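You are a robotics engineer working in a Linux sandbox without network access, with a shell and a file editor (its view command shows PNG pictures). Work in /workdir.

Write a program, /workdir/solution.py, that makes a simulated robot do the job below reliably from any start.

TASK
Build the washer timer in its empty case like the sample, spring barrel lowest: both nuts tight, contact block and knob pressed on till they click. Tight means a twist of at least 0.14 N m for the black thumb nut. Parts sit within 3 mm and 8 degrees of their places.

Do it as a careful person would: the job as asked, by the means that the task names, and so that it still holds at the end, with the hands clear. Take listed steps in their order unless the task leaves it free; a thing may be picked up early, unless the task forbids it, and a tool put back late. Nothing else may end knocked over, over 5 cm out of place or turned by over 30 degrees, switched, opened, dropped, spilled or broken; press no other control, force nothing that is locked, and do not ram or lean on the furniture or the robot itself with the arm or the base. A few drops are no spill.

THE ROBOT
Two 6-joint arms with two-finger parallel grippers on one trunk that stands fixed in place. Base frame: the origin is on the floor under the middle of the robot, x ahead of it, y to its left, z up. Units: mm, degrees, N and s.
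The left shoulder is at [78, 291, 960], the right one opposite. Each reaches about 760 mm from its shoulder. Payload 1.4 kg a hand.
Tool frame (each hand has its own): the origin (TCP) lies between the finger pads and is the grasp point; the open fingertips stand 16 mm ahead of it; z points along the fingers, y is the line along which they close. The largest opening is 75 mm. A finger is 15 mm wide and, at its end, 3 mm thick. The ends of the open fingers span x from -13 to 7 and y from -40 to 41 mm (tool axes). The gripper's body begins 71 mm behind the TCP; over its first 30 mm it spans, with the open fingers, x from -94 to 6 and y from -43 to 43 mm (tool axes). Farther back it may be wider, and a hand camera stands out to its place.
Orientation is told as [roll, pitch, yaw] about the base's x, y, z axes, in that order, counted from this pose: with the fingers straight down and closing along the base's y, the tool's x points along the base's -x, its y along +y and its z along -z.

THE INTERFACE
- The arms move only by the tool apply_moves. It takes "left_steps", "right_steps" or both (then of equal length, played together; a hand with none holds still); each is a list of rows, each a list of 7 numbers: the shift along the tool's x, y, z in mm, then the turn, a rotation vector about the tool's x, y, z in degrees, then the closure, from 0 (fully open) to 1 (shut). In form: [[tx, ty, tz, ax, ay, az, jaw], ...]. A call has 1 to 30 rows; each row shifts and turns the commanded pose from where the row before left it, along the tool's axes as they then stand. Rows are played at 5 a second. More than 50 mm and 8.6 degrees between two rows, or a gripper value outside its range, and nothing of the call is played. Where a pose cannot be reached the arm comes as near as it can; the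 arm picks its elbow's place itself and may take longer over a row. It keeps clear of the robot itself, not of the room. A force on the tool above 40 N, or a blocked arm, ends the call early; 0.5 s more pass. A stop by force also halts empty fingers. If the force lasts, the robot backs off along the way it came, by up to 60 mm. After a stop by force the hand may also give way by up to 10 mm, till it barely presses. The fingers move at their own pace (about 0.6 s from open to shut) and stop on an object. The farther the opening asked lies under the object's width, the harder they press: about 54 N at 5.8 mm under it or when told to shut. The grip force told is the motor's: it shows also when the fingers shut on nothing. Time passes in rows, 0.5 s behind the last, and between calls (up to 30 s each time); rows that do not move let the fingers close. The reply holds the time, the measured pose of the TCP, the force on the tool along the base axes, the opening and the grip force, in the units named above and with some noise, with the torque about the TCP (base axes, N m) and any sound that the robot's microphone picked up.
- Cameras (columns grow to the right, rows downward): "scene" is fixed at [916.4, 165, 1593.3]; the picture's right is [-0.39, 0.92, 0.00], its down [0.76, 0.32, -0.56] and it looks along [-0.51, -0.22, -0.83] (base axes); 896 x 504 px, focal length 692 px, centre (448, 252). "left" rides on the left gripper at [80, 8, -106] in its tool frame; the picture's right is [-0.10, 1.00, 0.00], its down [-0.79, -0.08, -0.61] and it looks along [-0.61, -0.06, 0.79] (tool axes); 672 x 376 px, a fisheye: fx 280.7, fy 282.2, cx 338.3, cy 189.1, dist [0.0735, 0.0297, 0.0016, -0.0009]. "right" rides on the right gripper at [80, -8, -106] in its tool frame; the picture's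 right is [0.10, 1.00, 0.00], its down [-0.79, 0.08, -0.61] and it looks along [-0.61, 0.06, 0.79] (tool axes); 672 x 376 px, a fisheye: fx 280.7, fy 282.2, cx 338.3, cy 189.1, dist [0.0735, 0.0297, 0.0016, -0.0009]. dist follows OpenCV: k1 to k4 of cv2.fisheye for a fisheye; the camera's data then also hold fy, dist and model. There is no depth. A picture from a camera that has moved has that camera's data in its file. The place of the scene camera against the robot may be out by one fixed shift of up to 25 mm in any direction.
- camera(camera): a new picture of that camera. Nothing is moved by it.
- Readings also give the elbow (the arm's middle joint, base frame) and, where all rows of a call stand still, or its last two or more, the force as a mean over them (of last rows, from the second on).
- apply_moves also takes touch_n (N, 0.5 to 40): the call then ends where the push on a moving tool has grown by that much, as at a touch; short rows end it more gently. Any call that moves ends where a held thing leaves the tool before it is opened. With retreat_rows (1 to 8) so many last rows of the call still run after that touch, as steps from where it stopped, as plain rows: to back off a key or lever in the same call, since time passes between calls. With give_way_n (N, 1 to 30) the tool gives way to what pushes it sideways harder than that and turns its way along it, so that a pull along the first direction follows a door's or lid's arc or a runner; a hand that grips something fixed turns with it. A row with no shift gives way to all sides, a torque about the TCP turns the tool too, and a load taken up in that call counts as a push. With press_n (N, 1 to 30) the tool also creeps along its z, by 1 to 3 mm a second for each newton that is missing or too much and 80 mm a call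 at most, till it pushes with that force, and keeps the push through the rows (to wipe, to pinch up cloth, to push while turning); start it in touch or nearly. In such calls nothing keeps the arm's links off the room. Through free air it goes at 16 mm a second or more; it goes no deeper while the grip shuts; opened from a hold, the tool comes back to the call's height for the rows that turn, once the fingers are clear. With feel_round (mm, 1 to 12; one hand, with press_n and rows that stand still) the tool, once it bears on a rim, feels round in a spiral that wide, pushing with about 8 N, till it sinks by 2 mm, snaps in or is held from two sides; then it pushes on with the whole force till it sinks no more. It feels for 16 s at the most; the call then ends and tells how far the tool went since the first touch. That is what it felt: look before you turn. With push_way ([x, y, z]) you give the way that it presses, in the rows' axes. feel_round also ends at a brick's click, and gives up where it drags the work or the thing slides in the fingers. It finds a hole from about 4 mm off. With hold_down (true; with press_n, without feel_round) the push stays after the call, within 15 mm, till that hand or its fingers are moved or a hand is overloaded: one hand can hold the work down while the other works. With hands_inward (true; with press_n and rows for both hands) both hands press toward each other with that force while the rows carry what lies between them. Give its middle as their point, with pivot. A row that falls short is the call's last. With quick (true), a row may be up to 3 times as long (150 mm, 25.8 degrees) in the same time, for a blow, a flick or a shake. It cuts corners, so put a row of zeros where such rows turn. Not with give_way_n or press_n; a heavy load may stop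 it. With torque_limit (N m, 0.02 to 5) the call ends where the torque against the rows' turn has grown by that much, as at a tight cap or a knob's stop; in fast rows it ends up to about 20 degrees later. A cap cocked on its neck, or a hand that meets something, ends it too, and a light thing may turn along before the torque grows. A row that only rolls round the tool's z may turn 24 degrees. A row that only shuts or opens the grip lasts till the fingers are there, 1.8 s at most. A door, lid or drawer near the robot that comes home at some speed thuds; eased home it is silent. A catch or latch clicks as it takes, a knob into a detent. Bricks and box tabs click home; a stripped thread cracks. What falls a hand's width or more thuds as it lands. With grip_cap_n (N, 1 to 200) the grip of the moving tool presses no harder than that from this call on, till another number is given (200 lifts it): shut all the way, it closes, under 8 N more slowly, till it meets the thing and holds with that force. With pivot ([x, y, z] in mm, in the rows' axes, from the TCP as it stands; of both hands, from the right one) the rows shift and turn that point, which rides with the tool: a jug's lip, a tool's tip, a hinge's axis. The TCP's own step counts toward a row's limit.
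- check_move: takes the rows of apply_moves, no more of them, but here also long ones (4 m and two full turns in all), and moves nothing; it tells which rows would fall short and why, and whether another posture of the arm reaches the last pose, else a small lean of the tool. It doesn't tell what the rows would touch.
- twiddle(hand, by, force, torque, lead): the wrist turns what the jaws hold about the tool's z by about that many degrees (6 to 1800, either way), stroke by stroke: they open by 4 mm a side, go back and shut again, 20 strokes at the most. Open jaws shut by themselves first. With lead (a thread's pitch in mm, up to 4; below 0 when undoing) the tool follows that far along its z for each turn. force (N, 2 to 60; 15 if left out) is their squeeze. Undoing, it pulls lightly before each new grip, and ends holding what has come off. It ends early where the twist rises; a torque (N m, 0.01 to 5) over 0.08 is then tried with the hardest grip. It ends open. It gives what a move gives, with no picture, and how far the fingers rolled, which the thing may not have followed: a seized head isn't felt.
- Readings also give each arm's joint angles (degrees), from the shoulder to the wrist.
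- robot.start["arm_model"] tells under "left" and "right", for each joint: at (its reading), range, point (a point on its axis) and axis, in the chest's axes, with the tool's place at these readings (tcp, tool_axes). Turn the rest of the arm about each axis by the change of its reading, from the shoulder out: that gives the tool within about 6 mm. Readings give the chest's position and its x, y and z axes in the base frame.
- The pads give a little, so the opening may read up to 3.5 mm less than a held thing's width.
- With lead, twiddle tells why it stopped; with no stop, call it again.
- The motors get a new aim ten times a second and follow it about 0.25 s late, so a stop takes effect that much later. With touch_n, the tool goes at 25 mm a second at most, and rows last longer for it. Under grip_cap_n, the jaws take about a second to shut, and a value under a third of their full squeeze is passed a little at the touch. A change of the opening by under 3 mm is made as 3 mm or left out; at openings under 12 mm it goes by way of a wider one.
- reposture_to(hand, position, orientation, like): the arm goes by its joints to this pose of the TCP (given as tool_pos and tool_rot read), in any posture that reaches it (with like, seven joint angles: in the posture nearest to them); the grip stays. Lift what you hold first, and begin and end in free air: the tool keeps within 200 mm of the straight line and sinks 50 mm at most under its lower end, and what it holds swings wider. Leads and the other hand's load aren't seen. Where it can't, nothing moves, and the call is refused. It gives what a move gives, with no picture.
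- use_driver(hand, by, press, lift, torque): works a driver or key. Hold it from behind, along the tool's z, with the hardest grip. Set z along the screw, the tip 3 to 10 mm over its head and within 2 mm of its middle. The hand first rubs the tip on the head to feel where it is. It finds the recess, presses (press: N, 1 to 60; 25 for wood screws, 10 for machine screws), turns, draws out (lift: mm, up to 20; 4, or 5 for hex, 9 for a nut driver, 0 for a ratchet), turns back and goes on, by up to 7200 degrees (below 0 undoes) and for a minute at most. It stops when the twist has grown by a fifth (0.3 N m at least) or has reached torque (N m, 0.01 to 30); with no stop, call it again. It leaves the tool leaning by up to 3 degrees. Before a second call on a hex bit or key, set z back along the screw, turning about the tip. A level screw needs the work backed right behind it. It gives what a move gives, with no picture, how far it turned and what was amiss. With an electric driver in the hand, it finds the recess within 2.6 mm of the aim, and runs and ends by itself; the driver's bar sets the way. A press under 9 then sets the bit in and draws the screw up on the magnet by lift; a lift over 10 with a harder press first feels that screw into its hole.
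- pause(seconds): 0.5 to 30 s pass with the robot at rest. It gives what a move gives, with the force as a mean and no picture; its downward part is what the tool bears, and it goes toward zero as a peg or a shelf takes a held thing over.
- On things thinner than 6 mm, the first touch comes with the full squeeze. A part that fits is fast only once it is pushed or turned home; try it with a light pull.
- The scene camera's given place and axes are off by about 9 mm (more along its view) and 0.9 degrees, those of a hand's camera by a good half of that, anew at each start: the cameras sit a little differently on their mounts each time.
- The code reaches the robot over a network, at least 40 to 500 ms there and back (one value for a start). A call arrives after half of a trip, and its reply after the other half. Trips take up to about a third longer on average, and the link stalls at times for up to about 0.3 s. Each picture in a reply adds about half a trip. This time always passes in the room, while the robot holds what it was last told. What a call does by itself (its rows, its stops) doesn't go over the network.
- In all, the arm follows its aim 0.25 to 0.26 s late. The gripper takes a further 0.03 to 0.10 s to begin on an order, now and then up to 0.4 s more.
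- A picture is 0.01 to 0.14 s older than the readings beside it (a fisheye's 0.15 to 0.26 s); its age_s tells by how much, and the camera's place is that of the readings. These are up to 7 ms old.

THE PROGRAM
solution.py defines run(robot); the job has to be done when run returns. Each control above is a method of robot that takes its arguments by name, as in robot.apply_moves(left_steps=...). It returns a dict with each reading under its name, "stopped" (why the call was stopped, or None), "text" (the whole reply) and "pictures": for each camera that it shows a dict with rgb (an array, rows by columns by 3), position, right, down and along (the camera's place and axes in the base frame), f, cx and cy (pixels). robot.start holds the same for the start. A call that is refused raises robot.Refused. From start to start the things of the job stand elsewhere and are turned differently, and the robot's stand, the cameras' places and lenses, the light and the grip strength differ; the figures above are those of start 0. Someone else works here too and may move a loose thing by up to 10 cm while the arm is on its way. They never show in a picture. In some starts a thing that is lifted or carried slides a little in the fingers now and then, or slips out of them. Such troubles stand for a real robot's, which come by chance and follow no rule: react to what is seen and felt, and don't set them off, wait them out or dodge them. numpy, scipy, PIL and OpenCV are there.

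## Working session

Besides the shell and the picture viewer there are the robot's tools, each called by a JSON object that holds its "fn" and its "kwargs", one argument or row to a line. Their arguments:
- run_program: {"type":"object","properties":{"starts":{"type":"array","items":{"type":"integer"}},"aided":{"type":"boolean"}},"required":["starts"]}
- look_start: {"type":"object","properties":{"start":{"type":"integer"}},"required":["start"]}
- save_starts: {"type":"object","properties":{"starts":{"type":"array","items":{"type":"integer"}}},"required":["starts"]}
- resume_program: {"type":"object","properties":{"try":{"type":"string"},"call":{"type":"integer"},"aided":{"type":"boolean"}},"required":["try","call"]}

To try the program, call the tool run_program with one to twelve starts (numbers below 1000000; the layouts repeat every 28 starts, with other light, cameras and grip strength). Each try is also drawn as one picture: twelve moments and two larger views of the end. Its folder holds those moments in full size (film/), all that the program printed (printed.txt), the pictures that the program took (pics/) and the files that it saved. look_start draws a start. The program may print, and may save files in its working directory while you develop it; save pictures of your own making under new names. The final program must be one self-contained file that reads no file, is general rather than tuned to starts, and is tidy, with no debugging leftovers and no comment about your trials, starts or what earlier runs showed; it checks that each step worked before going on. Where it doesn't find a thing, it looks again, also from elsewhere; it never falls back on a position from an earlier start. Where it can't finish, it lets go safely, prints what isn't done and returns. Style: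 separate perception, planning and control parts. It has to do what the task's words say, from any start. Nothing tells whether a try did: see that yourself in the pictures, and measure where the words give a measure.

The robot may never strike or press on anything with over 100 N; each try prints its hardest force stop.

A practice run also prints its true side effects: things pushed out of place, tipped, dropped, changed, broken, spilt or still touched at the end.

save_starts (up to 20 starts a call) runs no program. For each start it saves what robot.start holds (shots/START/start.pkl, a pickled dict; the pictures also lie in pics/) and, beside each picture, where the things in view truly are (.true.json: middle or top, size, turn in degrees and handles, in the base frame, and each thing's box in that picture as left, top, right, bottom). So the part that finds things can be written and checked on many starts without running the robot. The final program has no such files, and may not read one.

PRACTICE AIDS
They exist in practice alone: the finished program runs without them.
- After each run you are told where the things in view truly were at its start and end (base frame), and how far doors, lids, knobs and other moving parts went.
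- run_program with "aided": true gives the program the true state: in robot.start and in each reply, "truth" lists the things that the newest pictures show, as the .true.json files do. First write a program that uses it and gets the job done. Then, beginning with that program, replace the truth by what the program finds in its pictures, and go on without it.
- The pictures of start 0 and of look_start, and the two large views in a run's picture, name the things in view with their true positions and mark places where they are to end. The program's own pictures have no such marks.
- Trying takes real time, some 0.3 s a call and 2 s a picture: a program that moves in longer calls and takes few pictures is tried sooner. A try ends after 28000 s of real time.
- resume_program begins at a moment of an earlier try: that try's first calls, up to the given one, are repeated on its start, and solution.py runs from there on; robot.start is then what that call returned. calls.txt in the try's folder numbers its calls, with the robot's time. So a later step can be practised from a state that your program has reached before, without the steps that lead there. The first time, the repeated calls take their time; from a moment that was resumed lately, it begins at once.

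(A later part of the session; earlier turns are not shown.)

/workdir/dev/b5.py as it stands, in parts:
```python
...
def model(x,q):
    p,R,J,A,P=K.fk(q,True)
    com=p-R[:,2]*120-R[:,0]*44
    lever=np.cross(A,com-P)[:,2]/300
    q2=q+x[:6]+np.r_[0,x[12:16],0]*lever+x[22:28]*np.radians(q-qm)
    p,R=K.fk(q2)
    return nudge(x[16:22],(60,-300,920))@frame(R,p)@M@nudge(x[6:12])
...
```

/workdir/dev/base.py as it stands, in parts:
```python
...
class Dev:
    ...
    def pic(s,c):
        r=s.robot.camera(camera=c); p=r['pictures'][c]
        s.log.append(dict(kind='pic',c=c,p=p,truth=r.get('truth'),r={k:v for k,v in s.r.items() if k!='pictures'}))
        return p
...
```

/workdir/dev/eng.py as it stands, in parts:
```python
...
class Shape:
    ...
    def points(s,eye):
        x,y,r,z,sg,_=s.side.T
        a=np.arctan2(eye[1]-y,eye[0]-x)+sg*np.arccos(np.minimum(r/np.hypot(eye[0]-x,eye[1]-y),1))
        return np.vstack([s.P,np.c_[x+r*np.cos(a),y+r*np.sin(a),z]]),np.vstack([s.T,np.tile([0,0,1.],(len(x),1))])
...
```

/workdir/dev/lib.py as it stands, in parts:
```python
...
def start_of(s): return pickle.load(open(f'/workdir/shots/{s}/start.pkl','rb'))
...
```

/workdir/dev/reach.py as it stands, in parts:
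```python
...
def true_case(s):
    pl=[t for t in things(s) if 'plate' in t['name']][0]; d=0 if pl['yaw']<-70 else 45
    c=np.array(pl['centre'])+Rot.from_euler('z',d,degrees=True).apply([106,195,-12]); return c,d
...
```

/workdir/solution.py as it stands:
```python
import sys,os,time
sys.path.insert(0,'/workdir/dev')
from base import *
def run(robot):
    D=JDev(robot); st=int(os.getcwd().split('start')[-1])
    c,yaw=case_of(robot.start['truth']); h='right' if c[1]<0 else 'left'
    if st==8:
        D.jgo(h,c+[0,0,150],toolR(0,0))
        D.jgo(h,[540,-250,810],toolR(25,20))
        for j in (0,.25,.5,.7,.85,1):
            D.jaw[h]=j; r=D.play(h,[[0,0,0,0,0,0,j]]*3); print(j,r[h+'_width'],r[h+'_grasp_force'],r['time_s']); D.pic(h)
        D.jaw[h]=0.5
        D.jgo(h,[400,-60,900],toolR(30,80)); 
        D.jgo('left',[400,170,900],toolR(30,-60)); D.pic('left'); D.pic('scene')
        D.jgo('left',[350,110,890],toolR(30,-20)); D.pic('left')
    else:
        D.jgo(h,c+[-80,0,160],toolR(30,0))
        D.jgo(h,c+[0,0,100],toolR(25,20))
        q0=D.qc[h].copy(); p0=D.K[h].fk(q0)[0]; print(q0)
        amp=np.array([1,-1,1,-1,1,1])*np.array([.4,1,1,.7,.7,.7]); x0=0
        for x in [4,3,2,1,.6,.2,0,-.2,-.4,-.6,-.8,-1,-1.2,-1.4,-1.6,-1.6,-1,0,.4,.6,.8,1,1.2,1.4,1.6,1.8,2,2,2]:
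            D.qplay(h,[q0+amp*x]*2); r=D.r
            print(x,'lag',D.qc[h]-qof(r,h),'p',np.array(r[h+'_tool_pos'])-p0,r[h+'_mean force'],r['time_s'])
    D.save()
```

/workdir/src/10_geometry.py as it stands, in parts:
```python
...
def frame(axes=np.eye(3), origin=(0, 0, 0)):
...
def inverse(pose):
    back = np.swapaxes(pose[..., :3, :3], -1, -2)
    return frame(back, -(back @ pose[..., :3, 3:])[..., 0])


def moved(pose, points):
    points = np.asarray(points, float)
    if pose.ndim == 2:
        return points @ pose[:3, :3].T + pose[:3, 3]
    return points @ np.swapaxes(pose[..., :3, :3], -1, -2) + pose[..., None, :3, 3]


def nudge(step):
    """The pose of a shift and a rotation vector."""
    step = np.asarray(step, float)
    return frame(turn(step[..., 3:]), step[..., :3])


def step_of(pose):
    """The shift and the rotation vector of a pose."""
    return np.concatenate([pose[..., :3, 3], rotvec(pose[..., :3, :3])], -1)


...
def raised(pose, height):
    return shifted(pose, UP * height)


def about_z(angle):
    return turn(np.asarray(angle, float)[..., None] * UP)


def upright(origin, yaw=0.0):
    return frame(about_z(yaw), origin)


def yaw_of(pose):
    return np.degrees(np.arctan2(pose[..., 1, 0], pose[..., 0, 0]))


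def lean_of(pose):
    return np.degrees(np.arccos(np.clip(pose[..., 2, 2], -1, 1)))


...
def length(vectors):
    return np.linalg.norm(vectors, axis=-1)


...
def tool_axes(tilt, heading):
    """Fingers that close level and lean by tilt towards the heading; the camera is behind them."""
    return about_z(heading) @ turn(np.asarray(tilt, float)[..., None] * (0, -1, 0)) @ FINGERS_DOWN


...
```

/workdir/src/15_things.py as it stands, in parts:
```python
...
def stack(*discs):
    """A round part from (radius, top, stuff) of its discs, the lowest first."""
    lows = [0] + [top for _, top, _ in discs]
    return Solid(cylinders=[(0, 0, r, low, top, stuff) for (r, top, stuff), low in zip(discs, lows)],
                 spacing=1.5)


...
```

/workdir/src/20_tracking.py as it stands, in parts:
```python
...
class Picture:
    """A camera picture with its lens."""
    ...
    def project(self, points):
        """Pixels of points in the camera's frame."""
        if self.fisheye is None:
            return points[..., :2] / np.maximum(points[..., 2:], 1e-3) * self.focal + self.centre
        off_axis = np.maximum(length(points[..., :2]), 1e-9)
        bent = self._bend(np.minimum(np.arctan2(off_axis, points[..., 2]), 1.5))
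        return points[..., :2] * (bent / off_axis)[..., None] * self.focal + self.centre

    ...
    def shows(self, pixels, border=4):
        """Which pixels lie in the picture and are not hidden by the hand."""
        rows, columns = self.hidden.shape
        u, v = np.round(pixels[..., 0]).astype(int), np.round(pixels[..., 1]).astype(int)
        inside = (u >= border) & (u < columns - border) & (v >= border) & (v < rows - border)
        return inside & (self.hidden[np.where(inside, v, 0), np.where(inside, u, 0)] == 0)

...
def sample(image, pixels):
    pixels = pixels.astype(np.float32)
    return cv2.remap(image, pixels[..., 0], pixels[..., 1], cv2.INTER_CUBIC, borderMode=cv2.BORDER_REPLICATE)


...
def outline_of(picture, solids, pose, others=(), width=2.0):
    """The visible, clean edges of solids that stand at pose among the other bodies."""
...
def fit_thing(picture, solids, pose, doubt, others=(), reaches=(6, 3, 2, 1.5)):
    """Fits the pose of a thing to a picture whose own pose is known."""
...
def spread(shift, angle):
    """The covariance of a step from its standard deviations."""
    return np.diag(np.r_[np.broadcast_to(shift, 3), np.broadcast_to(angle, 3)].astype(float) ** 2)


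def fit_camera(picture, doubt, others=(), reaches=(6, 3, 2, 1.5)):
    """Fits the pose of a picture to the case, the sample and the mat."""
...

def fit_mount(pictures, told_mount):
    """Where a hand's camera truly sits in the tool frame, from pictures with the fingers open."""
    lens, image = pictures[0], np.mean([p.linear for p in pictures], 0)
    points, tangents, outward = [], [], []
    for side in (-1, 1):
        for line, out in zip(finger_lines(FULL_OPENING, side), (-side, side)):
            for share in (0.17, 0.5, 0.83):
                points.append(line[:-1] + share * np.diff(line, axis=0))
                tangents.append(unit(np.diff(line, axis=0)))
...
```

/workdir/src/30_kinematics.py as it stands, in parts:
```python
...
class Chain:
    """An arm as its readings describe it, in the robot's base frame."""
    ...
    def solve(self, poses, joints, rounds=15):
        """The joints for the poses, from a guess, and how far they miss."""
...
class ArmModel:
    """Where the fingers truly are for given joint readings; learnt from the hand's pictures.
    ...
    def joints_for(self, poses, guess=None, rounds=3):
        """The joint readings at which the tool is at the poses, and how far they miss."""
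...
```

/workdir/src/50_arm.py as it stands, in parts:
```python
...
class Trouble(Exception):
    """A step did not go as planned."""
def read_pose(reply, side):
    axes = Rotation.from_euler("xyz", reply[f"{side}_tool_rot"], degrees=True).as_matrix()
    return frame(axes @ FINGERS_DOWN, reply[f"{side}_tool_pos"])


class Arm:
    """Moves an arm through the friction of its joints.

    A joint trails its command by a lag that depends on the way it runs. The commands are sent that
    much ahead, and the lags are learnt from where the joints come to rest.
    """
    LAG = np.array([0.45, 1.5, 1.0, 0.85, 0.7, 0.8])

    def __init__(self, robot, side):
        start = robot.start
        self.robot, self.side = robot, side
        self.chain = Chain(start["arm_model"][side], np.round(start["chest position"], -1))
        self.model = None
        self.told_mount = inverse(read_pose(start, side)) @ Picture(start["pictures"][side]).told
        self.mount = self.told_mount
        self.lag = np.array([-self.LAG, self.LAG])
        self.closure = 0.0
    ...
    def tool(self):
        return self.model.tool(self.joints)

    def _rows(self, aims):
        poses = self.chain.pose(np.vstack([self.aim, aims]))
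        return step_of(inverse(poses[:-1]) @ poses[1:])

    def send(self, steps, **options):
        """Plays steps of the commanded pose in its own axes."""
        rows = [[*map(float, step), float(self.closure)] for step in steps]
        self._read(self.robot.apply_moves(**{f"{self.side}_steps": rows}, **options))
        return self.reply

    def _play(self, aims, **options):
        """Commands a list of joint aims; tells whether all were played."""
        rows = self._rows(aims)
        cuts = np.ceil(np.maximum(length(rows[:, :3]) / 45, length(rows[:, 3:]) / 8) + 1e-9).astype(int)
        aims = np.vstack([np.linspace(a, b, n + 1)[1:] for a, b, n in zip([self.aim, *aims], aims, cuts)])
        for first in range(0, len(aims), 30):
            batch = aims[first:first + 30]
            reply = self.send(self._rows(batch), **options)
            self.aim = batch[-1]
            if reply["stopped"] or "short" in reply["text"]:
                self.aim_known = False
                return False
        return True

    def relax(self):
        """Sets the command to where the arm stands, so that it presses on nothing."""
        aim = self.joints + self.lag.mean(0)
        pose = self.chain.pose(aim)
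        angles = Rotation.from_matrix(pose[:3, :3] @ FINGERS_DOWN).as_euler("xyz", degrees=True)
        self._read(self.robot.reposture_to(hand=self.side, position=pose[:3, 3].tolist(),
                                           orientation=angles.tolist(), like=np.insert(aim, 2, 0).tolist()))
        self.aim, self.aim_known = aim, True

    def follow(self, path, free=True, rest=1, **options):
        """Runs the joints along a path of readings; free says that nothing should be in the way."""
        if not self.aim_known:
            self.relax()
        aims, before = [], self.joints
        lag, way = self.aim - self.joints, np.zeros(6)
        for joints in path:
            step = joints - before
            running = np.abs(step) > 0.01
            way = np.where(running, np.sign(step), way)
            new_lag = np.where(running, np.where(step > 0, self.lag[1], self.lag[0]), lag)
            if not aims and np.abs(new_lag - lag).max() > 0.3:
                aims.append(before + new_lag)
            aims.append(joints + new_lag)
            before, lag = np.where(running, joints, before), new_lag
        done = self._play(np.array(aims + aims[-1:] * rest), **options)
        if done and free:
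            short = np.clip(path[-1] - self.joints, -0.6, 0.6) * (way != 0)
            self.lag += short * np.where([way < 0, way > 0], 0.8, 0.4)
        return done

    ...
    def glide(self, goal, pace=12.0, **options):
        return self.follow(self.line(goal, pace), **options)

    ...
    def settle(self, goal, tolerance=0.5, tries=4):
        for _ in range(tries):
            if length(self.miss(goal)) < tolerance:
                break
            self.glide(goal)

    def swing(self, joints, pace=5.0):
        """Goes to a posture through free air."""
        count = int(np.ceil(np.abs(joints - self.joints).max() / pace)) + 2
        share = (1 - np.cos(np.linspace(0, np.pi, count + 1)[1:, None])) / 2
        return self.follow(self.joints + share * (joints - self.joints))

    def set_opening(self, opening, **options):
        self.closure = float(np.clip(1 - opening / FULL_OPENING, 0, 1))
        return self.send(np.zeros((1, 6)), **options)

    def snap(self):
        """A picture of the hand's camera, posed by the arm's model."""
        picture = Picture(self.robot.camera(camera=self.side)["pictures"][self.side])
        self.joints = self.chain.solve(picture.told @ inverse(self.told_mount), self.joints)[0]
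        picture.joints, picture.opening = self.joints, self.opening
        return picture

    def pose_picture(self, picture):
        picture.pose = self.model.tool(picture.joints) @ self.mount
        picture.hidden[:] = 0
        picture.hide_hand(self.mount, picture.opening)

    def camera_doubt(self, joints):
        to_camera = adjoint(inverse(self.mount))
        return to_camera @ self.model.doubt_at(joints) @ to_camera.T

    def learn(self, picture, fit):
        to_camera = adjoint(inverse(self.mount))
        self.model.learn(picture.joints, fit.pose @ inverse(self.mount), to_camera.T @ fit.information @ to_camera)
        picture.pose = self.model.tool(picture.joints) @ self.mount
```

```bash
cd /workdir
python3 - <<'EOF'
import re
p='src/50_arm.py'; s=open(p).read()
s=s.replace('''if reply["stopped"] or "short" in reply["text"]:''','''if reply["stopped"]:''')
open(p,'w').write(s)
p='src/20_tracking.py'; s=open(p).read()
s=s.replace('''def fit_mount(''','''def woodiness(image):
    """How much each pixel looks like the case's wooden base."""
    logs = np.log(image + 0.03)
    red, green = logs[..., 0] - logs[..., 1], logs[..., 1] - logs[..., 2]
    return np.exp(-0.5 * (((red - 0.3) / 0.13) ** 2 + ((green - 0.38) / 0.17) ** 2)) * (image.max(2) > 0.12)


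def search_camera(picture, doubt):
    """A rough pose of a picture within a wide doubt, from the outlines of the wooden bases."""
    outline = outline_of(picture, (CASE, BENCH), np.eye(4), width=0.5)
    wooden = outline.stuff == STUFFS.index("wood")
    k = np.flatnonzero(wooden[:, 0] != wooden[:, 1])[::3]
    if len(k) < 10:
        return picture.pose
    inward = outline.normals[k] * np.where(wooden[k, 1:], 1, -1)
    wood, root = woodiness(picture.image).astype(np.float32), np.linalg.cholesky(doubt)
    random = np.random.default_rng(0)
    best = np.zeros(6)
    for blur, share in ((4, 1.2), (3, 0.4), (2, 0.15)):
        soft = cv2.GaussianBlur(wood, (0, 0), blur)
        steps = np.vstack([best, best + share * random.normal(size=(2000, 6)) @ root.T])
        pixels = picture.project(moved(inverse(picture.pose @ nudge(steps)), outline.points[k]))
        rise = sample(soft, pixels + 2 * inward) - sample(soft, pixels - (2 + blur) * inward)
        best = steps[(rise * picture.shows(pixels)).sum(1).argmax()]
    return picture.pose @ nudge(best)


def fit_mount(''')
open(p,'w').write(s)
EOF
mkdir -p tests
cat > tests/rec.py <<'EOF'
import pickle, time
np.set_printoptions(suppress=True,precision=2,linewidth=200)
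class Rec:
    def __init__(s,robot,start=None):
        s.robot=robot; s.start=start or robot.start; s.Refused=robot.Refused; s.log=[]; s.truth=robot.start.get('truth'); s.t=0
    def __getattr__(s,name):
        f=getattr(s.robot,name)
        def call(**kw):
            r=f(**kw); s.log.append((name,kw,{k:v for k,v in r.items() if k!='pictures'},{c:{k:(v if k!='rgb' else cv2.imencode('.png',v)[1]) for k,v in p.items()} for c,p in (r.get('pictures') or {}).items()}))
            s.truth=r.get('truth') or s.truth; s.t=r.get('time_s',s.t)
            return r
        return call
    def save(s): pickle.dump(dict(start=s.start,log=s.log),open('log.pkl','wb'))
def extra(r):
    return [l for l in r['text'].split('\n') if l and not l.startswith(('left_','right_','time','chest','right joints','left joints','truth'))]
def true_stand(truth):
    pl=[t for t in truth if 'plate' in t['name']][0]; d=0 if pl['yaw']<-70 else 45
    return inverse(upright(np.array(pl['centre'])+about_z(d)@[106.1,194.7,-12],d))
def true_pose(truth,name,stand,k=0):
    t=[t for t in truth if name in t['name']][k]
    return stand@upright([*t['centre'][:2],t['foot_top_z'][0]],t['yaw'])
EOF
cat > tests/t1.py <<'EOF'
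PARTS=dict(barrel=stack((18.3,12.2,'steel'),(7,17,'steel')),white=stack((13.9,4,'white'),(6.3,14,'white')),yellow=stack((17,4,'yellow'),(6.3,14,'yellow')),
 blue=stack((19,4,'blue'),(6.3,14,'blue')),brass=stack((22.9,4,'brass'),(7.2,10,'brass')),cam=stack((12.4,8,'red')),nut=stack((9.9,12,'black')),knob=stack((15.75,17.2,'cream')))
def hold(tilt,heading,tip_z):
    axes=tool_axes(tilt,heading); back=np.interp(tilt,(0,20),(3.5,1.5))
    return frame(axes,about_z(heading)@(-back,0,tip_z)-axes@(4.5,0,15.7))
def locate(arm,pic,others=(),wide=False):
    arm.pose_picture(pic); doubt=arm.camera_doubt(pic.joints); pred=pic.pose
    if wide: pic.pose=search_camera(pic,doubt); doubt=spread(5,1.5)
    fit=fit_camera(pic,doubt,others,(8,5,3,2,1.5) if wide else (5,3,2,1.5))
    if fit.support>.3 and fit.count>40: arm.learn(pic,fit)
    print('  cam fit',round(fit.support,2),fit.count,'innov',step_of(inverse(pred@inverse(arm.mount))@pic.pose@inverse(arm.mount)))
def view(arm,target,dist,el,heading):
    axes=tool_axes(52.3-el,heading); cam=axes@arm.mount[:3,:3]
    return frame(axes,np.array(target)-dist*cam[:,2]-axes@arm.mount[:3,3])
def goto(arm,T):
    q,miss=arm.model.joints_for(T); assert miss<.1 and q[2]>25,(q,miss)
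    arm.swing(q)
def report(arm,goal,tag):
    r=arm.reply; print(f'  {tag} t={r["time_s"]} miss',arm.miss(goal),'F',r[arm.side+'_force'],'w',arm.opening,r[arm.side+'_grasp_force'],r['stopped'] or '',*extra(r))
def setup(R,side,stand,heads=(0,-35,35)):
    arm=Arm(R,side); arm.model=ArmModel(arm.chain,stand); pics=[]
    h0=yaw_of(frame(origin=(0,0,0))); sh=moved(stand,arm.chain.points[0]); h0=np.degrees(np.arctan2(-sh[1],-sh[0]))
    for k,h in enumerate(heads):
        goto(arm,view(arm,(0,-20,15),290-25*k,52-8*k,h0+h)); pics.append(arm.snap())
    f=fit_mount(pics,arm.told_mount); arm.mount=f.pose; print('mount',step_of(inverse(arm.told_mount)@f.pose),f.support)
    for k,p in enumerate(pics): locate(arm,p,wide=k<2)
    return arm
def pick(arm,name,pose,tilt,heading,tip,width,world):
    G=hold(tilt,heading,tip); solid=PARTS[name]; pose=upright(pose[:3,3])
    goto(arm,raised(pose@G,85)); arm.glide(raised(pose@G,25),pace=20); report(arm,raised(pose@G,25),'hover')
    p=arm.snap(); arm.pose_picture(p); f=fit_thing(p,[solid],pose,spread(3,1),world,(8,5,3,2,1.5)); print('  part',name,f.pose[:3,3]-pose[:3,3],round(f.support,2),f.count)
    pose=upright(f.pose[:3,3]); arm.closure=1-min(75,width+24)/75
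    arm.glide(pose@G); report(arm,pose@G,'down'); arm.settle(pose@G); report(arm,pose@G,'settled')
    p=arm.snap(); arm.pose_picture(p); f=fit_thing(p,[solid],pose,spread(1.5,1),world,(3,2,1.5)); print('  part',name,f.pose[:3,3]-pose[:3,3],round(f.support,2),f.count)
    pose=upright(f.pose[:3,3]); arm.set_opening(0); report(arm,pose@G,'shut')
    held=inverse(arm.tool)@pose; print('  held',held[:3,3]); held[1,3]=0
    arm.glide(raised(arm.tool,90),pace=25)
    return held
def put(arm,name,held,seat,top,heading0,heading,world,off=(0,0,0)):
    goal=upright(np.add(seat,off),heading-heading0)@inverse(held); up=top-seat[2]
    goto(arm,raised(goal,90-seat[2])); arm.glide(raised(goal,up+6),pace=20); report(arm,raised(goal,up+6),'hover')
    p=arm.snap(); locate(arm,p,world+[(PARTS[name],arm.tool@held)])
    f=fit_thing(p,[PARTS[name]],arm.tool@held,spread(1.5,1),world+[(CASE,np.eye(4))],(3,2,1.5)); print('  held fit',f.pose[:3,3]-(arm.tool@held)[:3,3],lean_of(f.pose),round(f.support,2),f.count)
    arm.glide(raised(goal,up+2)); report(arm,raised(goal,up+2),'near'); arm.settle(raised(goal,up+2),.4); report(arm,raised(goal,up+2),'settled')
    arm.glide(raised(goal,up-8),pace=4,free=False); report(arm,raised(goal,up-8),'in')
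    if arm.miss(raised(goal,up-8))[2]<-4:
        arm.snap()
        way=(arm.tool[:3,:3].T@-UP).tolist()
        arm.send(np.zeros((2,6)),press_n=8,feel_round=3,push_way=way); arm.aim_known=False; report(arm,goal,'felt')
    arm.glide(raised(goal,1),free=False); report(arm,goal,'seat')
    arm.snap()
    arm.set_opening(arm.opening+9); arm.glide(raised(arm.tool,up+8),pace=15,free=False); arm.closure=0; arm.glide(raised(arm.tool,50),pace=25)
    p=arm.snap()
    t=[t for t in arm.robot.truth if name in t['name']]
    print('  TRUE',[(moved(arm.model.stand,x['centre']),np.array(x['foot_top_z'])-738,x['tilt']) for x in t],'calls',len(arm.robot.log))
def run(robot):
    R=Rec(robot); truth=list(R.truth); stand=true_stand(truth)
    try:
        arm=setup(R,'right',stand); world=[]
        for name,tip,width,seat,top,hd,off in (('barrel',4,38,(*SHAFT,15),SHAFT_TOP,70,0),('white',5.5,13,PINS['white'],32.5,0,0),('yellow',5.5,13,PINS['yellow'],37.5,0,0),
              ('blue',5.5,13,PINS['blue'],42.5,0,1.5),('brass',5,14,(*SHAFT,32),SHAFT_TOP,0,1.5),('cam',2,25,(*SHAFT,42),SHAFT_TOP,0,0)):
            print(name); pose=true_pose(truth,name,stand); sh=moved(stand,arm.chain.points[0]); h0=np.degrees(np.arctan2(*(pose[:2,3]-sh[:2])[::-1]))
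            held=pick(arm,name,pose,10,h0,tip,width,[(MAT,np.eye(4))])
            put(arm,name,held,np.array(seat),top,h0,hd,world,(off,0,0)); world.append((PARTS[name],upright(seat)))
        pickle.dump({k:v for k,v in vars(arm).items() if k!='robot'},open('arm.pkl','wb')) if 0 else None
        pickle.dump(dict(state=arm.model.state,doubt=arm.model.doubt,stand=stand,mount=arm.mount,lag=arm.lag,truth=truth),open('arm.pkl','wb')); print(arm.lag,arm.model.state)
    finally: R.save()
EOF
cat > build.sh <<'EOF'
#!/bin/bash
cd /workdir; cat src/[0-9]*.py "$@" > solution.py; python3 -c "import ast;ast.parse(open('solution.py').read())"; wc -l solution.py
EOF
chmod +x build.sh; ./build.sh tests/rec.py tests/t1.py
cat > dev/fake.py <<'EOF'
"""dev: a crude offline robot that only catches programming errors"""
import sys,os,json,pickle,numpy as np
sys.path.insert(0,'/workdir'); import solution as S
from scipy.spatial.transform import Rotation as Ro
class Fake:
    class Refused(Exception): pass
    def __init__(s,n):
        s.start=pickle.load(open(f'/workdir/shots/{n}/start.pkl','rb')); s.r={k:v for k,v in s.start.items() if k!='pictures'}
        s.start['truth']=json.load(open(f'/workdir/shots/{n}/pics/000_scene.true.json'))['things']
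        s.ch={h:S.Chain(s.start['arm_model'][h],np.array([0,0,960.])) for h in ('left','right')}
        s.T={h:S.read_pose(s.r,h) for h in s.ch}; s.q={h:np.array(s.r[h+'_joint angles'])[S.REAL_JOINTS] for h in s.ch}; s.qc={h:q.copy() for h,q in s.q.items()}
        s.M={h:S.inverse(s.T[h])@S.Picture(s.start['pictures'][h]).told for h in s.ch}; s.r['stopped']=None; s.r['text']=''
    def _go(s,h):
        s.qc[h]=s.ch[h].solve(s.T[h],s.qc[h])[0]; s.q[h]=np.clip(s.q[h],s.qc[h]-S.Arm.LAG,s.qc[h]+S.Arm.LAG); T=s.ch[h].pose(s.q[h])
        s.r[h+'_tool_pos']=T[:3,3].round(1).tolist(); s.r[h+'_tool_rot']=Ro.from_matrix(T[:3,:3]@S.FINGERS_DOWN).as_euler('xyz',degrees=True).round(1).tolist(); s.r[h+'_joint angles']=np.insert(s.q[h],2,0).tolist(); s.r['time_s']=round(s.r['time_s']+.2,1)
    def apply_moves(s,left_steps=None,right_steps=None,**k):
        for h,rows in (('left',left_steps),('right',right_steps)):
            for r in rows or []:
                assert len(rows)<=30 and np.linalg.norm(r[:3])<=50 and np.linalg.norm(r[3:6])<=8.6,r
                s.T[h]=s.T[h]@S.nudge(r[:6]); s._go(h); s.r[h+'_width']=max(12,75*(1-r[6]))
        s.r['time_s']+=.7; return dict(s.r)
    def reposture_to(s,hand,position,orientation,like=None):
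        s.T[hand]=S.frame(Ro.from_euler('xyz',orientation,degrees=True).as_matrix()@S.FINGERS_DOWN,position); s._go(hand); return dict(s.r)
    def twiddle(s,**k): return dict(s.r)
    def pause(s,**k): return dict(s.r)
    def check_move(s,**k): return dict(s.r)
    def camera(s,camera):
        p=dict(s.start['pictures'][camera])
        if camera!='scene':
            T=s.ch[camera].pose(s.q[camera])@s.M[camera]; p.update(position=T[:3,3],right=T[:3,0],down=T[:3,1],along=T[:3,2]); p['rgb']=p['rgb']*0
        return dict(pictures={camera:p},text='',stopped=None)
os.makedirs('/tmp/fk',exist_ok=True); os.chdir('/tmp/fk'); S.run(Fake(int(sys.argv[1])))
EOF
time python3 dev/fake.py 8 2>&1 | tail -22
```

```text
935 solution.py
  settled t=122.5 miss [-0.06 -0.    0.  ] F [-0.5, -1.5, -0.5] w 12 0.1 
  in t=124.4 miss [ 0.04 -0.    0.  ] F [-0.5, -1.5, -0.5] w 12 0.1 
  seat t=126.10000000000001 miss [ 0.04  0.1  -1.  ] F [-0.5, -1.5, -0.5] w 12 0.1 
  TRUE [(array([ -6.1, 120.3,   5. ]), array([ 0., 10.]), 0)] calls 97
cam
  hover t=136.2 miss [-0.03  0.01  0.04] F [-0.5, -1.5, -0.5] w 75.0 0.1 
  part cam [-0.  0.  0.] 0.0 78
  down t=138.1 miss [-0.03  0.01  0.04] F [-0.5, -1.5, -0.5] w 49.0 0.1 
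  settled t=138.1 miss [-0.03  0.01  0.04] F [-0.5, -1.5, -0.5] w 49.0 0.1 
  part cam [-0.  0. -0.] 0.0 80
  shut t=139.0 miss [-0.03  0.01  0.04] F [-0.5, -1.5, -0.5] w 12 0.1 
  held [ 2.39  0.03 18.06]
  hover t=146.1 miss [ 0.02 -0.    0.  ] F [-0.5, -1.5, -0.5] w 12 0.1 
  cam fit 0.0 1059 innov [ 0.  0.  0.  0. -0. -0.]
  held fit [0. 0. 0.] 0.02039132606398933 0.0 45
  near t=147.39999999999998 miss [ 0.02 -0.    0.  ] F [-0.5, -1.5, -0.5] w 12 0.1 
  settled t=147.39999999999998 miss [ 0.02 -0.    0.  ] F [-0.5, -1.5, -0.5] w 12 0.1 
  in t=149.1 miss [-0.08 -0.    0.  ] F [-0.5, -1.5, -0.5] w 12 0.1 
  seat t=150.6 miss [-0.08 -0.   -1.  ] F [-0.5, -1.5, -0.5] w 12 0.1 
  TRUE [(array([-17.1, 342.3,   1. ]), array([-3.,  5.]), 0)] calls 115
[[-0.44 -1.5  -1.   -0.82 -0.71 -0.8 ]
 [ 0.45  1.51  0.98  0.86  0.7   0.79]] [0. 0. 0. 0. 0. 0. 0. 0. 0. 0. 0. 0. 0. 0. 0. 0. 0. 0. 0. 0. 0. 0. 0. 0. 0. 0. 0. 0.]
real	0m2.766s
user	0m2.640s
sys	0m0.218s
```

{"fn": "run_program", "kwargs": {
  "starts": [8],
  "aided": true
}}

```text
start 8: the program crashed; ended at 54 s after 22 calls; force stops 1, the hardest at 44 N; side effects: none; picture: runs/007_start8/film.png
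truly, at the start (base frame, mm): spring barrel middle [285.0, 53.0, 743.0], turned -148.0 degrees; white gear middle [300.0, -183.0, 745.0], turned 106.0 degrees; yellow gear middle [465.0, -319.0, 745.0], turned -88.0 degrees; blue gear middle [354.0, -41.0, 745.0], turned 92.0 degrees; brass gear middle [386.0, -170.0, 743.0], turned 123.0 degrees; switch cam middle [375.0, 52.0, 739.0], turned 178.0 degrees; timer top plate middle [286.0, -485.0, 750.0], turned -90.0 degrees; contact block middle [273.0, -369.0, 744.0], turned 131.0 degrees; black thumb nut middle [238.0, -455.0, 744.0], turned -111.0 degrees; black thumb nut middle [398.0, -388.0, 744.0], turned -170.0 degrees; timer knob middle [318.0, -307.0, 747.0], turned -158.0 degrees; block battery middle [559.0, -340.0, 744.0], turned 100.0 degrees; block battery middle [559.0, -280.0, 744.0], turned 80.0 degrees; fan cord middle [623.0, -87.0, 742.0]; dusting brush middle [589.0, -468.0, 741.0], turned -10.0 degrees
truly, at the end (base frame, mm): spring barrel middle [285.0, 53.0, 743.0], turned -148.0 degrees; white gear middle [300.0, -183.0, 745.0], turned 106.0 degrees; yellow gear middle [465.0, -319.0, 745.0], turned -88.0 degrees; blue gear middle [354.0, -41.0, 745.0], turned 92.0 degrees; brass gear middle [384.0, -171.0, 743.0], turned 123.0 degrees; switch cam middle [375.0, 52.0, 739.0], turned 178.0 degrees; timer top plate middle [286.0, -485.0, 750.0], turned -90.0 degrees; contact block middle [273.0, -369.0, 744.0], turned 131.0 degrees; black thumb nut middle [238.0, -455.0, 744.0], turned -111.0 degrees; black thumb nut middle [398.0, -388.0, 744.0], turned -170.0 degrees; timer knob middle [288.0, -260.0, 747.0], turned -163.0 degrees; dusting brush middle [589.0, -468.0, 741.0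], turned -10.0 degrees; block battery middle [559.0, -280.0, 744.0], turned 80.0 degrees; fan cord middle [623.0, -87.0, 742.0]
0.27 -0.44] 0.35 153
  down t=24.9 miss [-153.74  295.37  -14.58] F [-1.4, 1.4, 1.7] w 62.0 0.9 stopped in row 10 (right hand): the force on the tool passed its limit at 44 N (the readings are from after the stop); the commanded pose is now the measured one stops so far: 1, the hardest at 44 N stopped in row 10 (right hand): the force on the tool passed its limit at 44 N (the readings are from after the stop); the commanded pose is now the measured one
  settled t=46.5 miss [-97.1  178.35  -4.79] F [1.5, -1.3, 1.5] w 62.3 0.0  stops so far: 1, the hardest at 44 N
  part barrel [0.97 0.85 1.37] 0.45 160
  shut t=48.2 miss [-90.25 170.47  -3.66] F [1.1, -0.2, -0.7] w 0.0 43.5  stops so far: 1, the hardest at 44 N
  held [-60.24 178.27  55.72]
Traceback (most recent call last):
  File "solution.py", line 932, in run
    put(arm,name,held,np.array(seat),top,h0,hd,world,(off,0,0)); world.append((PARTS[name],upright(seat)))
    ~~~^^^^^^^^^^^^^^^^^^^^^^^^^^^^^^^^^^^^^^^^^^^^^^^^^^^^^^^^
  File "solution.py", line 909, in put
    goto(arm,raised(goal,90-seat[2])); arm.glide(raised(goal,up+6),pace=20); report(arm,raised(goal,up+6),'hover')
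                                       ~~~~~~~~~^^^^^^^^^^^^^^^^^^^^^^^^^^^
  File "solution.py", line 804, in glide
    return self.follow(self.line(goal, pace), **options)
           ~~~~~~~~~~~^^^^^^^^^^^^^^^^^^^^^^^^^^^^^^^^^^
  File "solution.py", line 790, in follow
    done = self._play(np.array(aims + aims[-1:] * rest), **options)
  File "solution.py", line 759, in _play
    reply = self.send(self._rows(batch), **options)
  File "solution.py", line 749, in send
    self._read(self.robot.apply_moves(**{f"{self.side}_steps": rows}, **options))
               ~~~~~~~~~~~~~~~~~~~~~~^^^^^^^^^^^^^^^^^^^^^^^^^^^^^^^^^^^^^^^^^^^
  File "solution.py", line 856, in call
    r=f(**kw); s.log.append((name,kw,{k:v for k,v in r.items() if k!='pictures'},{c:{k:(v if k!='rgb' else cv2.imencode('.png',v)[1]) for k,v in p.items()} for c,p in (r.get('pictures') or {}).items()}))
Refused: row 1 steps farther than a row can; nothing moved
```

```bash
cd /workdir; head -9 runs/007_start8/printed.txt | cut -c1-300; cat runs/007_start8/calls.txt | tr '\n' ';'
cat > /tmp/t.py <<'EOF'
import sys; sys.path.insert(0,'/workdir/dev')
from lib import *
L=pickle.load(open('runs/007_start8/log.pkl','rb'))
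for i,(n,kw,r,p) in enumerate(L['log'][:16]):
    if n!='camera': print(i+1,n,len(kw.get('right_steps',[])),r['right_tool_pos'],r['right_tool_rot'],r['right_joint angles'],kw.get('position'))
EOF
python3 /tmp/t.py
```

```text
mount [ 8.69 -0.63 -6.95  0.17  0.09 -0.04] 0.8536670769499216
  cam fit 0.84 1032 innov [-0.89 -2.22  0.98  1.33 -3.04 -4.64]
  cam fit 0.79 1154 innov [-0.34 -1.25 -0.41  0.14 -0.09 -0.  ]
  cam fit 0.74 879 innov [ 0.55  1.32 -0.88  0.64  0.09 -0.29]
barrel
  hover t=21.9 miss [-144.98  306.75  -32.5 ] F [5.8, -27.2, 9.0] w 72.8 0.0 
  part barrel [-2.9  -0.27 -0.44] 0.35 153
  down t=24.9 miss [-153.74  295.37  -14.58] F [-1.4, 1.4, 1.7] w 62.0 0.9 stopped in row 10 (right hand): the force on the tool passed its limit at 44 N (the readings are from after the stop); the commanded pose is now the measured one stops so far: 1, the hardest at 44 N stopped in row 10 (right h
  settled t=46.5 miss [-97.1  178.35  -4.79] F [1.5, -1.3, 1.5] w 62.3 0.0  stops so far: 1, the hardest at 44 N
1 0.9 s reposture_to;2 3.5 s apply_moves;3 3.7 s camera;4 7.4 s apply_moves;5 7.6 s camera;6 12.9 s apply_moves;7 13.3 s camera;8 17.3 s apply_moves;9 21.9 s apply_moves;10 22.2 s camera;11 24.9 s apply_moves;12 25.9 s reposture_to;13 28.9 s apply_moves;14 30.0 s apply_moves;15 35.4 s apply_moves;16 41.0 s apply_moves;17 46.5 s apply_moves;18 46.8 s camera;19 48.2 s apply_moves;20 51.6 s apply_moves;21 53.4 s apply_moves;1 reposture_to 0 [244.0, -374.5, 978.5] [0.8, -0.3, 1.0] [-18.5, -7.2, 0.0, 111.6, 75.6, 89.1, -19.6] [243.90015167599415, -374.5996121838145, 978.4998098932185]
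2 apply_moves 9 [291.1, -320.7, 872.0] [0.3, 0.7, 1.5] [-4.2, 6.9, 0.0, 122.7, 51.0, 89.8, -5.7] None
4 apply_moves 13 [308.5, -264.2, 845.9] [0.5, -8.9, -33.5] [5.4, 4.3, 0.0, 131.3, 37.1, 95.2, 38.5] None
6 apply_moves 22 [324.0, -368.4, 811.5] [0.2, -15.7, 36.8] [-15.0, 10.2, 0.0, 133.9, 26.2, 77.6, -50.8] None
8 apply_moves 19 [379.4, -143.8, 832.9] [3.0, -10.5, 45.9] [25.5, 26.3, 0.0, 105.7, 39.2, 83.6, -20.2] None
9 apply_moves 19 [424.1, -252.9, 804.8] [-19.6, 1.0, 47.5] [18.6, 32.0, 0.0, 108.3, 30.9, 107.5, -30.5] None
11 apply_moves 30 [431.4, -247.4, 765.8] [17.8, -15.5, 35.5] [1.7, 42.1, 0.0, 98.8, 36.6, 66.7, -35.8] None
12 reposture_to 0 [430.9, -243.4, 766.0] [18.0, -15.4, 35.7] [2.1, 42.1, 0.0, 98.7, 36.7, 66.6, -35.5] [432.2187314793983, -242.6683226220648, 766.5366915958323]
13 apply_moves 30 [364.5, -119.9, 759.4] [10.9, -11.9, 43.1] [26.1, 36.1, 0.0, 110.6, 25.1, 76.1, -17.1] None
14 apply_moves 2 [364.1, -119.2, 759.4] [10.9, -11.9, 43.2] [26.3, 36.1, 0.0, 110.6, 25.1, 76.1, -17.0] None
15 apply_moves 23 [371.7, -124.1, 757.2] [8.3, -12.4, 43.0] [26.1, 36.1, 0.0, 110.9, 23.5, 78.5, -16.8] None
16 apply_moves 24 [371.7, -126.8, 756.6] [7.4, -12.2, 43.2] [26.1, 35.9, 0.0, 111.4, 23.2, 79.3, -17.0] None
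```

```bash
cd /workdir; cat > /tmp/t.py <<'EOF'
import sys; sys.path.insert(0,'/workdir/dev')
from lib import *
import collections
sys.path.insert(0,'dev'); from reach import true_case
D=collections.defaultdict(list)
for s in range(28):
    c,d=true_case(s); St=inverse(upright(c,d)); seen=set()
    for cam in ['scene','left','right']:
        for t in json.load(open(f'shots/{s}/pics/000_{cam}.true.json'))['things']:
            if t['name'] in seen: continue
            seen.add(t['name'])
            if any(w in t['name'] for w in ['gear','barrel','cam','timer','contact','nut']):
                D['PART'].append([*moved(St,t['centre'])[:2],0,*t['centre'][:2]]); continue
            D[t['name']].append([*moved(St,t['centre'])[:2],(t.get('top_z') or t['foot_top_z'][1])-738,*t['centre'][:2],*t.get('size',[0,0,0])])
    S=start_of(s)
    if s in (0,5,8,15,21): print(s,S['left_tool_pos'],S['right_tool_pos'])
for k,v in D.items():
    v=np.array(v); print(k,len(v),'case',v[:,:3].min(0).round(),v[:,:3].max(0).round(),'base',v[:,3:5].min(0),v[:,3:5].max(0),v[0,5:])
print(start_of(0)['arm_model']['left']['range'],start_of(0)['arm_model']['left']['axis'][0],start_of(0)['arm_model']['right']['axis'][0])
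EOF
python3 /tmp/t.py
```

```text
Traceback (most recent call last):
  File "/tmp/t.py", line 14, in <module>
    D[t['name']].append([*moved(St,t['centre'])[:2],(t.get('top_z') or t['foot_top_z'][1])-738,*t['centre'][:2],*t.get('size',[0,0,0])])
                                                                       ~^^^^^^^^^^^^^^
KeyError: 'foot_top_z'
```

```bash
cd /workdir; sed -i "s/(t.get('top_z') or t\['foot_top_z'\]\[1\])/(t.get('top_z') or t.get('foot_top_z',[0,t['centre'][2]])[1])/; s/\*t.get('size',\[0,0,0\])\]/*(list(t.get('size',[]))+[0,0,0])[:3]]/" /tmp/t.py; python3 /tmp/t.py
```

```text
0 [294.3, 153.0, 980.5] [297.2, -148.4, 980.5]
5 [345.7, 315.1, 981.0] [297.0, -399.7, 978.9]
8 [267.5, -38.4, 983.2] [243.9, -374.6, 978.5]
15 [256.5, 468.5, 978.6] [261.6, -74.4, 980.2]
21 [306.0, 301.0, 975.6] [263.9, -293.9, 979.3]
PART 280 case [-159. -195.    0.] [ 80. 404.   0.] base [ 192. -585.] [687. 422.] []
soldering gun plug 16 case [124. 614.  46.] [129. 616.  46.] base [207. 225.] [618. 597.] [24. 16. 22.]
fan cord 21 case [229. 202.  39.] [233. 205.  39.] base [ 501. -187.] [643. 450.] [0. 0. 0.]
power strip switch 12 case [157. 610.  27.] [158. 610.  27.] base [233. 220.] [650. 615.] [0. 0. 0.]
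soldering gun cord 8 case [186. 618.  96.] [187. 620.  96.] base [247. 229.] [529. 642.] [0. 0. 0.]
fan plug 3 case [330. 385.  42.] [330. 385.  42.] base [443. 507.] [549. 542.] [24. 16. 22.]
socket block 1 case [330. 385.  20.] [330. 385.  20.] base [514. 507.] [514. 507.] [38. 38. 22.]
block battery 16 case [164. -50.  15.] [168.  11.  15.] base [ 508. -380.] [699. 268.] [26. 48. 17.]
power strip 4 case [204. 603.  24.] [205. 603.  24.] base [271. 213.] [547. 643.] [ 48. 200.  27.]
dusting brush 1 case [ 197. -178.   10.] [ 197. -178.   10.] base [ 589. -468.] [ 589. -468.] [148.  26.  11.]
red analogue probe 1 case [339. 574.  50.] [339. 574.  50.] base [387. 576.] [387. 576.] [114.   8.   8.]
steel wire 1 case [354. 540.  47.] [354. 540.  47.] base [422. 563.] [422. 563.] [49. 54.  6.]
cartridge fuse 3 case [254.  10.  10.] [256.  10.  10.] base [ 598. -380.] [656. 190.] [38. 10. 10.]
[[-148.0, 173.0], [-88.0, 118.0], [0.0, 0.0], [2.0, 175.0], [-88.0, 88.0], [2.0, 178.0], [-118.0, 118.0]] [0.0, 0.0, -1.0] [0.0, 0.0, 1.0]
```

```bash
cd /workdir
python3 - <<'EOF'
p='src/50_arm.py'; s=open(p).read()
a=s.index('    def _play(self'); b=s.index('    def relax(')
s=s[:a]+'''    def _cut(self, aims):
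        """The aims with more put in between wherever a row would be too long."""
        for _ in range(4):
            rows = self._rows(aims)
            cuts = 1 + np.maximum(length(rows[:, :3]) / 48, length(rows[:, 3:]) / 8.3).astype(int)
            aims = np.vstack([np.linspace(a, b, n + 1)[1:] for a, b, n in zip([self.aim, *aims], aims, cuts)])
        return aims

    def _play(self, aims, **options):
        """Commands a list of joint aims; tells whether all were played."""
        aims = self._cut(aims)
        for first in range(0, len(aims), 30):
            batch = aims[first:first + 30]
            reply = self.send(self._rows(batch), **options)
            self.aim = batch[-1]
            if reply["stopped"]:
                self.aim_known = False
                return False
        return True

'''+s[b:]
s=s.replace('''        if done and free:
            short =''','''        if free and (not done or np.abs(path[-1] - self.joints).max() > 3):
            self.aim_known = False
            raise Trouble(f"the {self.side} arm did not get where it was sent")
        if free:
            short =''')
s=s.replace('''    def set_opening(''','''    def park(self):
        """Gets out of the other arm's way."""
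        if np.abs(self.joints - self.PARKED).max() > 5:
            self.swing(self.PARKED)

    def set_opening(''')
s=s.replace('''0.7, 0.8])
''','''0.7, 0.8])
    PARKED = np.array([-55.0, -5, 95, 70, 90, 0])
''')
open(p,'w').write(s)
p='tests/t1.py'; s=open(p).read()
s=s.replace("arm=setup(R,'right',stand); world=[]","Arm(R,'left').park(); arm=setup(R,'right',stand); world=[]")
open(p,'w').write(s)
p='tests/rec.py'; s=open(p).read()
s=s.replace("'left joints','truth'))]","'left joints','truth','stops so far'))]")
open(p,'w').write(s)
p='tests/t1.py'; s=open(p).read()
s=s.replace("r['stopped'] or '',*extra(r)","*extra(r)")
open(p,'w').write(s)
EOF
./build.sh tests/rec.py tests/t1.py; python3 dev/fake.py 8 2>&1 | tail -2
```

```text
950 solution.py
[[-0.44 -1.5  -1.   -0.82 -0.71 -0.8 ]
 [ 0.45  1.51  0.98  0.86  0.7   0.79]] [0. 0. 0. 0. 0. 0. 0. 0. 0. 0. 0. 0. 0. 0. 0. 0. 0. 0. 0. 0. 0. 0. 0. 0. 0. 0. 0. 0.]
```

{"fn": "run_program", "kwargs": {
  "starts": [8],
  "aided": true
}}

```text
start 8: the program crashed; ended at 105 s after 60 calls; force stops 0; side effects: none; picture: runs/008_start8/film.png
truly, at the start (base frame, mm): spring barrel middle [285.0, 53.0, 743.0], turned -148.0 degrees; white gear middle [300.0, -183.0, 745.0], turned 106.0 degrees; yellow gear middle [465.0, -319.0, 745.0], turned -88.0 degrees; blue gear middle [354.0, -41.0, 745.0], turned 92.0 degrees; brass gear middle [386.0, -170.0, 743.0], turned 123.0 degrees; switch cam middle [375.0, 52.0, 739.0], turned 178.0 degrees; timer top plate middle [286.0, -485.0, 750.0], turned -90.0 degrees; contact block middle [273.0, -369.0, 744.0], turned 131.0 degrees; black thumb nut middle [238.0, -455.0, 744.0], turned -111.0 degrees; black thumb nut middle [398.0, -388.0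, 744.0], turned -170.0 degrees; timer knob middle [318.0, -307.0, 747.0], turned -158.0 degrees; block battery middle [559.0, -340.0, 744.0], turned 100.0 degrees; block battery middle [559.0, -280.0, 744.0], turned 80.0 degrees; fan cord middle [623.0, -87.0, 742.0]; dusting brush middle [589.0, -468.0, 741.0], turned -10.0 degrees
truly, at the end (base frame, mm): spring barrel middle [370.0, -288.0, 766.0], turned -135.0 degrees; white gear middle [400.0, -327.0, 762.0], turned 78.0 degrees; yellow gear middle [465.0, -319.0, 745.0], turned -88.0 degrees; blue gear middle [354.0, -41.0, 745.0], turned 92.0 degrees; brass gear middle [386.0, -170.0, 743.0], turned 123.0 degrees; switch cam middle [375.0, 52.0, 739.0], turned 178.0 degrees; timer top plate middle [286.0, -485.0, 750.0], turned -90.0 degrees; contact block middle [273.0, -369.0, 744.0], turned 131.0 degrees; black thumb nut middle [238.0, -455.0, 744.0], turned -111.0 degrees; black thumb nut middle [398.0, -388.0, 744.0], turned -170.0 degrees; timer knob middle [318.0, -307.0, 747.0], turned -158.0 degrees; block battery middle [559.0, -280.0, 744.0], turned 80.0 degrees; block battery middle [559.0, -340.0, 744.0], turned 100.0 degrees; cartridge fuse middle [648.0, -280.0, 741.0], turned -90.0 degrees; cartridge fuse middle [648.0, -341.0, 741.0], turned -70.0 degrees; dusting brush middle [589.0, -468.0, 741.0], turned -10.0 degrees
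truly, parts that move: power strip switch turns from -12 (shut) to 12 (open) degrees: 12 at the start, 12 to 12 on the way, 12 at the end
5.53] F [-0.1, 0.6, 1.3] w 36.5 57.3
  cam fit 0.67 517 innov [-0.59  1.12  1.78 -0.38  0.3  -0.05]
  held fit [ 0.45 -0.95  2.66] 0.9568015192931237 0.45 110
  near t=47.8 miss [-1.51 -0.99 -2.79] F [2.8, 1.6, -0.8] w 36.5 56.8
  settled t=54.0 miss [-2.01 -0.19 -0.28] F [2.2, -0.6, -0.3] w 36.5 57.2
  in t=56.0 miss [-1.7  -0.72 -3.25] F [-0.3, 0.2, 4.9] w 36.5 57.0
  seat t=58.2 miss [ -0.63   0.4  -40.06] F [-3.9, 1.1, 28.4] w 36.5 55.8
  TRUE [(array([-22.1,   2.3,  28. ]), array([15., 41.]), 15)] calls 35
white
  hover t=70.7 miss [2.11 1.04 2.59] F [0.4, -1.0, 1.0] w 75.0 0.1
  part white [-1.27 -0.31  0.12] 0.69 106
  down t=72.8 miss [-0.06  0.49 -0.24] F [-0.2, 0.5, 1.2] w 37.0 0.1
  settled t=79.0 miss [0.46 0.24 0.01] F [-1.9, -0.5, 0.8] w 37.0 0.1
  part white [ 0.49 -0.57 -0.17] 0.41 111
  shut t=80.5 miss [ 0.87 -0.75 -0.14] F [-1.9, 0.6, 1.2] w 9.2 56.8
  held [ 2.53 -1.1  21.76]
  hover t=87.5 miss [ 1.69 -0.69  1.65] F [0.5, -0.1, 1.5] w 9.2 56.9
  cam fit 0.75 1382 innov [-0.6   0.62 -0.44  0.2  -0.28 -0.1 ]
  held fit [-0.05  0.03  0.19] 0.22661294368798418 0.42 71
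  near t=89.5 miss [ 1.36 -1.06  1.07] F [-1.4, -0.3, 4.1] w 9.2 57.1
  settled t=95.8 miss [ 0.64 -0.67 -0.06] F [0.3, 0.2, -1.2] w 9.2 56.9
  in t=97.8 miss [ 0.02  1.17 -1.5 ] F [0.6, 0.4, 1.3] w 9.2 56.9
  seat t=99.3 miss [-0.07 -0.35 -1.96] F [-0.3, -0.5, 0.6] w 9.2 56.9
Traceback (most recent call last):
  File "solution.py", line 947, in run
    put(arm,name,held,np.array(seat),top,h0,hd,world,(off,0,0)); world.append((PARTS[name],upright(seat)))
    ~~~^^^^^^^^^^^^^^^^^^^^^^^^^^^^^^^^^^^^^^^^^^^^^^^^^^^^^^^^
  File "solution.py", line 935, in put
    arm.set_opening(arm.opening+9); arm.glide(raised(arm.tool,up+8),pace=15,free=False); arm.closure=0; arm.glide(raised(arm.tool,50),pace=25)
                                                                                                        ~~~~~~~~~^^^^^^^^^^^^^^^^^^^^^^^^^^^^^
  File "solution.py", line 814, in glide
    return self.follow(self.line(goal, pace), **options)
           ~~~~~~~~~~~^^^^^^^^^^^^^^^^^^^^^^^^^^^^^^^^^^
  File "solution.py", line 800, in follow
    raise Trouble(f"the {self.side} arm did not get where it was sent")
<run_path>.Trouble: the right arm did not get where it was sent
```

```bash
cd /workdir; cat runs/008_start8/printed.txt | cut -c1-330
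```

```text
mount [ 8.81 -0.61 -6.95  0.17  0.06 -0.03] 0.8661814657059783
  cam fit 0.83 1023 innov [-1.06 -2.62  0.89  1.32 -3.04 -4.69]
  cam fit 0.81 1130 innov [ 0.33 -1.2  -0.35  0.2  -0.06 -0.06]
  cam fit 0.73 892 innov [ 0.47  1.84 -0.54  0.69  0.15 -0.26]
barrel
  hover t=27.5 miss [-1.68 -0.56 -0.02] F [0.5, 0.0, 0.8] w 75.0 0.1
  part barrel [ 2.95  1.75 -0.68] 0.59 142
  down t=29.8 miss [ 1.66 -0.18 -2.67] F [-2.9, -4.1, 2.7] w 62.0 0.0
  settled t=35.8 miss [ 0.72  0.63 -2.28] F [-2.2, -1.9, 9.0] w 62.0 0.6
  part barrel [0.2  0.51 0.65] 0.52 145
  shut t=37.9 miss [ 0.85 -0.01 -1.46] F [-1.4, -0.5, 9.0] w 36.5 56.7
  held [ 2.53 -0.76 21.59]
  hover t=45.8 miss [-1.83 -0.26  5.53] F [-0.1, 0.6, 1.3] w 36.5 57.3
  cam fit 0.67 517 innov [-0.59  1.12  1.78 -0.38  0.3  -0.05]
  held fit [ 0.45 -0.95  2.66] 0.9568015192931237 0.45 110
  near t=47.8 miss [-1.51 -0.99 -2.79] F [2.8, 1.6, -0.8] w 36.5 56.8
  settled t=54.0 miss [-2.01 -0.19 -0.28] F [2.2, -0.6, -0.3] w 36.5 57.2
  in t=56.0 miss [-1.7  -0.72 -3.25] F [-0.3, 0.2, 4.9] w 36.5 57.0
  seat t=58.2 miss [ -0.63   0.4  -40.06] F [-3.9, 1.1, 28.4] w 36.5 55.8
  TRUE [(array([-22.1,   2.3,  28. ]), array([15., 41.]), 15)] calls 35
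white
  hover t=70.7 miss [2.11 1.04 2.59] F [0.4, -1.0, 1.0] w 75.0 0.1
  part white [-1.27 -0.31  0.12] 0.69 106
  down t=72.8 miss [-0.06  0.49 -0.24] F [-0.2, 0.5, 1.2] w 37.0 0.1
  settled t=79.0 miss [0.46 0.24 0.01] F [-1.9, -0.5, 0.8] w 37.0 0.1
  part white [ 0.49 -0.57 -0.17] 0.41 111
  shut t=80.5 miss [ 0.87 -0.75 -0.14] F [-1.9, 0.6, 1.2] w 9.2 56.8
  held [ 2.53 -1.1  21.76]
  hover t=87.5 miss [ 1.69 -0.69  1.65] F [0.5, -0.1, 1.5] w 9.2 56.9
  cam fit 0.75 1382 innov [-0.6   0.62 -0.44  0.2  -0.28 -0.1 ]
  held fit [-0.05  0.03  0.19] 0.22661294368798418 0.42 71
  near t=89.5 miss [ 1.36 -1.06  1.07] F [-1.4, -0.3, 4.1] w 9.2 57.1
  settled t=95.8 miss [ 0.64 -0.67 -0.06] F [0.3, 0.2, -1.2] w 9.2 56.9
  in t=97.8 miss [ 0.02  1.17 -1.5 ] F [0.6, 0.4, 1.3] w 9.2 56.9
  seat t=99.3 miss [-0.07 -0.35 -1.96] F [-0.3, -0.5, 0.6] w 9.2 56.9
Traceback (most recent call last):
  File "solution.py", line 947, in run
    put(arm,name,held,np.array(seat),top,h0,hd,world,(off,0,0)); world.append((PARTS[name],upright(seat)))
    ~~~^^^^^^^^^^^^^^^^^^^^^^^^^^^^^^^^^^^^^^^^^^^^^^^^^^^^^^^^
  File "solution.py", line 935, in put
    arm.set_opening(arm.opening+9); arm.glide(raised(arm.tool,up+8),pace=15,free=False); arm.closure=0; arm.glide(raised(arm.tool,50),pace=25)
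                                                                                                        ~~~~~~~~~^^^^^^^^^^^^^^^^^^^^^^^^^^^^^
  File "solution.py", line 814, in glide
    return self.follow(self.line(goal, pace), **options)
           ~~~~~~~~~~~^^^^^^^^^^^^^^^^^^^^^^^^^^^^^^^^^^
  File "solution.py", line 800, in follow
    raise Trouble(f"the {self.side} arm did not get where it was sent")
<run_path>.Trouble: the right arm did not get where it was sent
```

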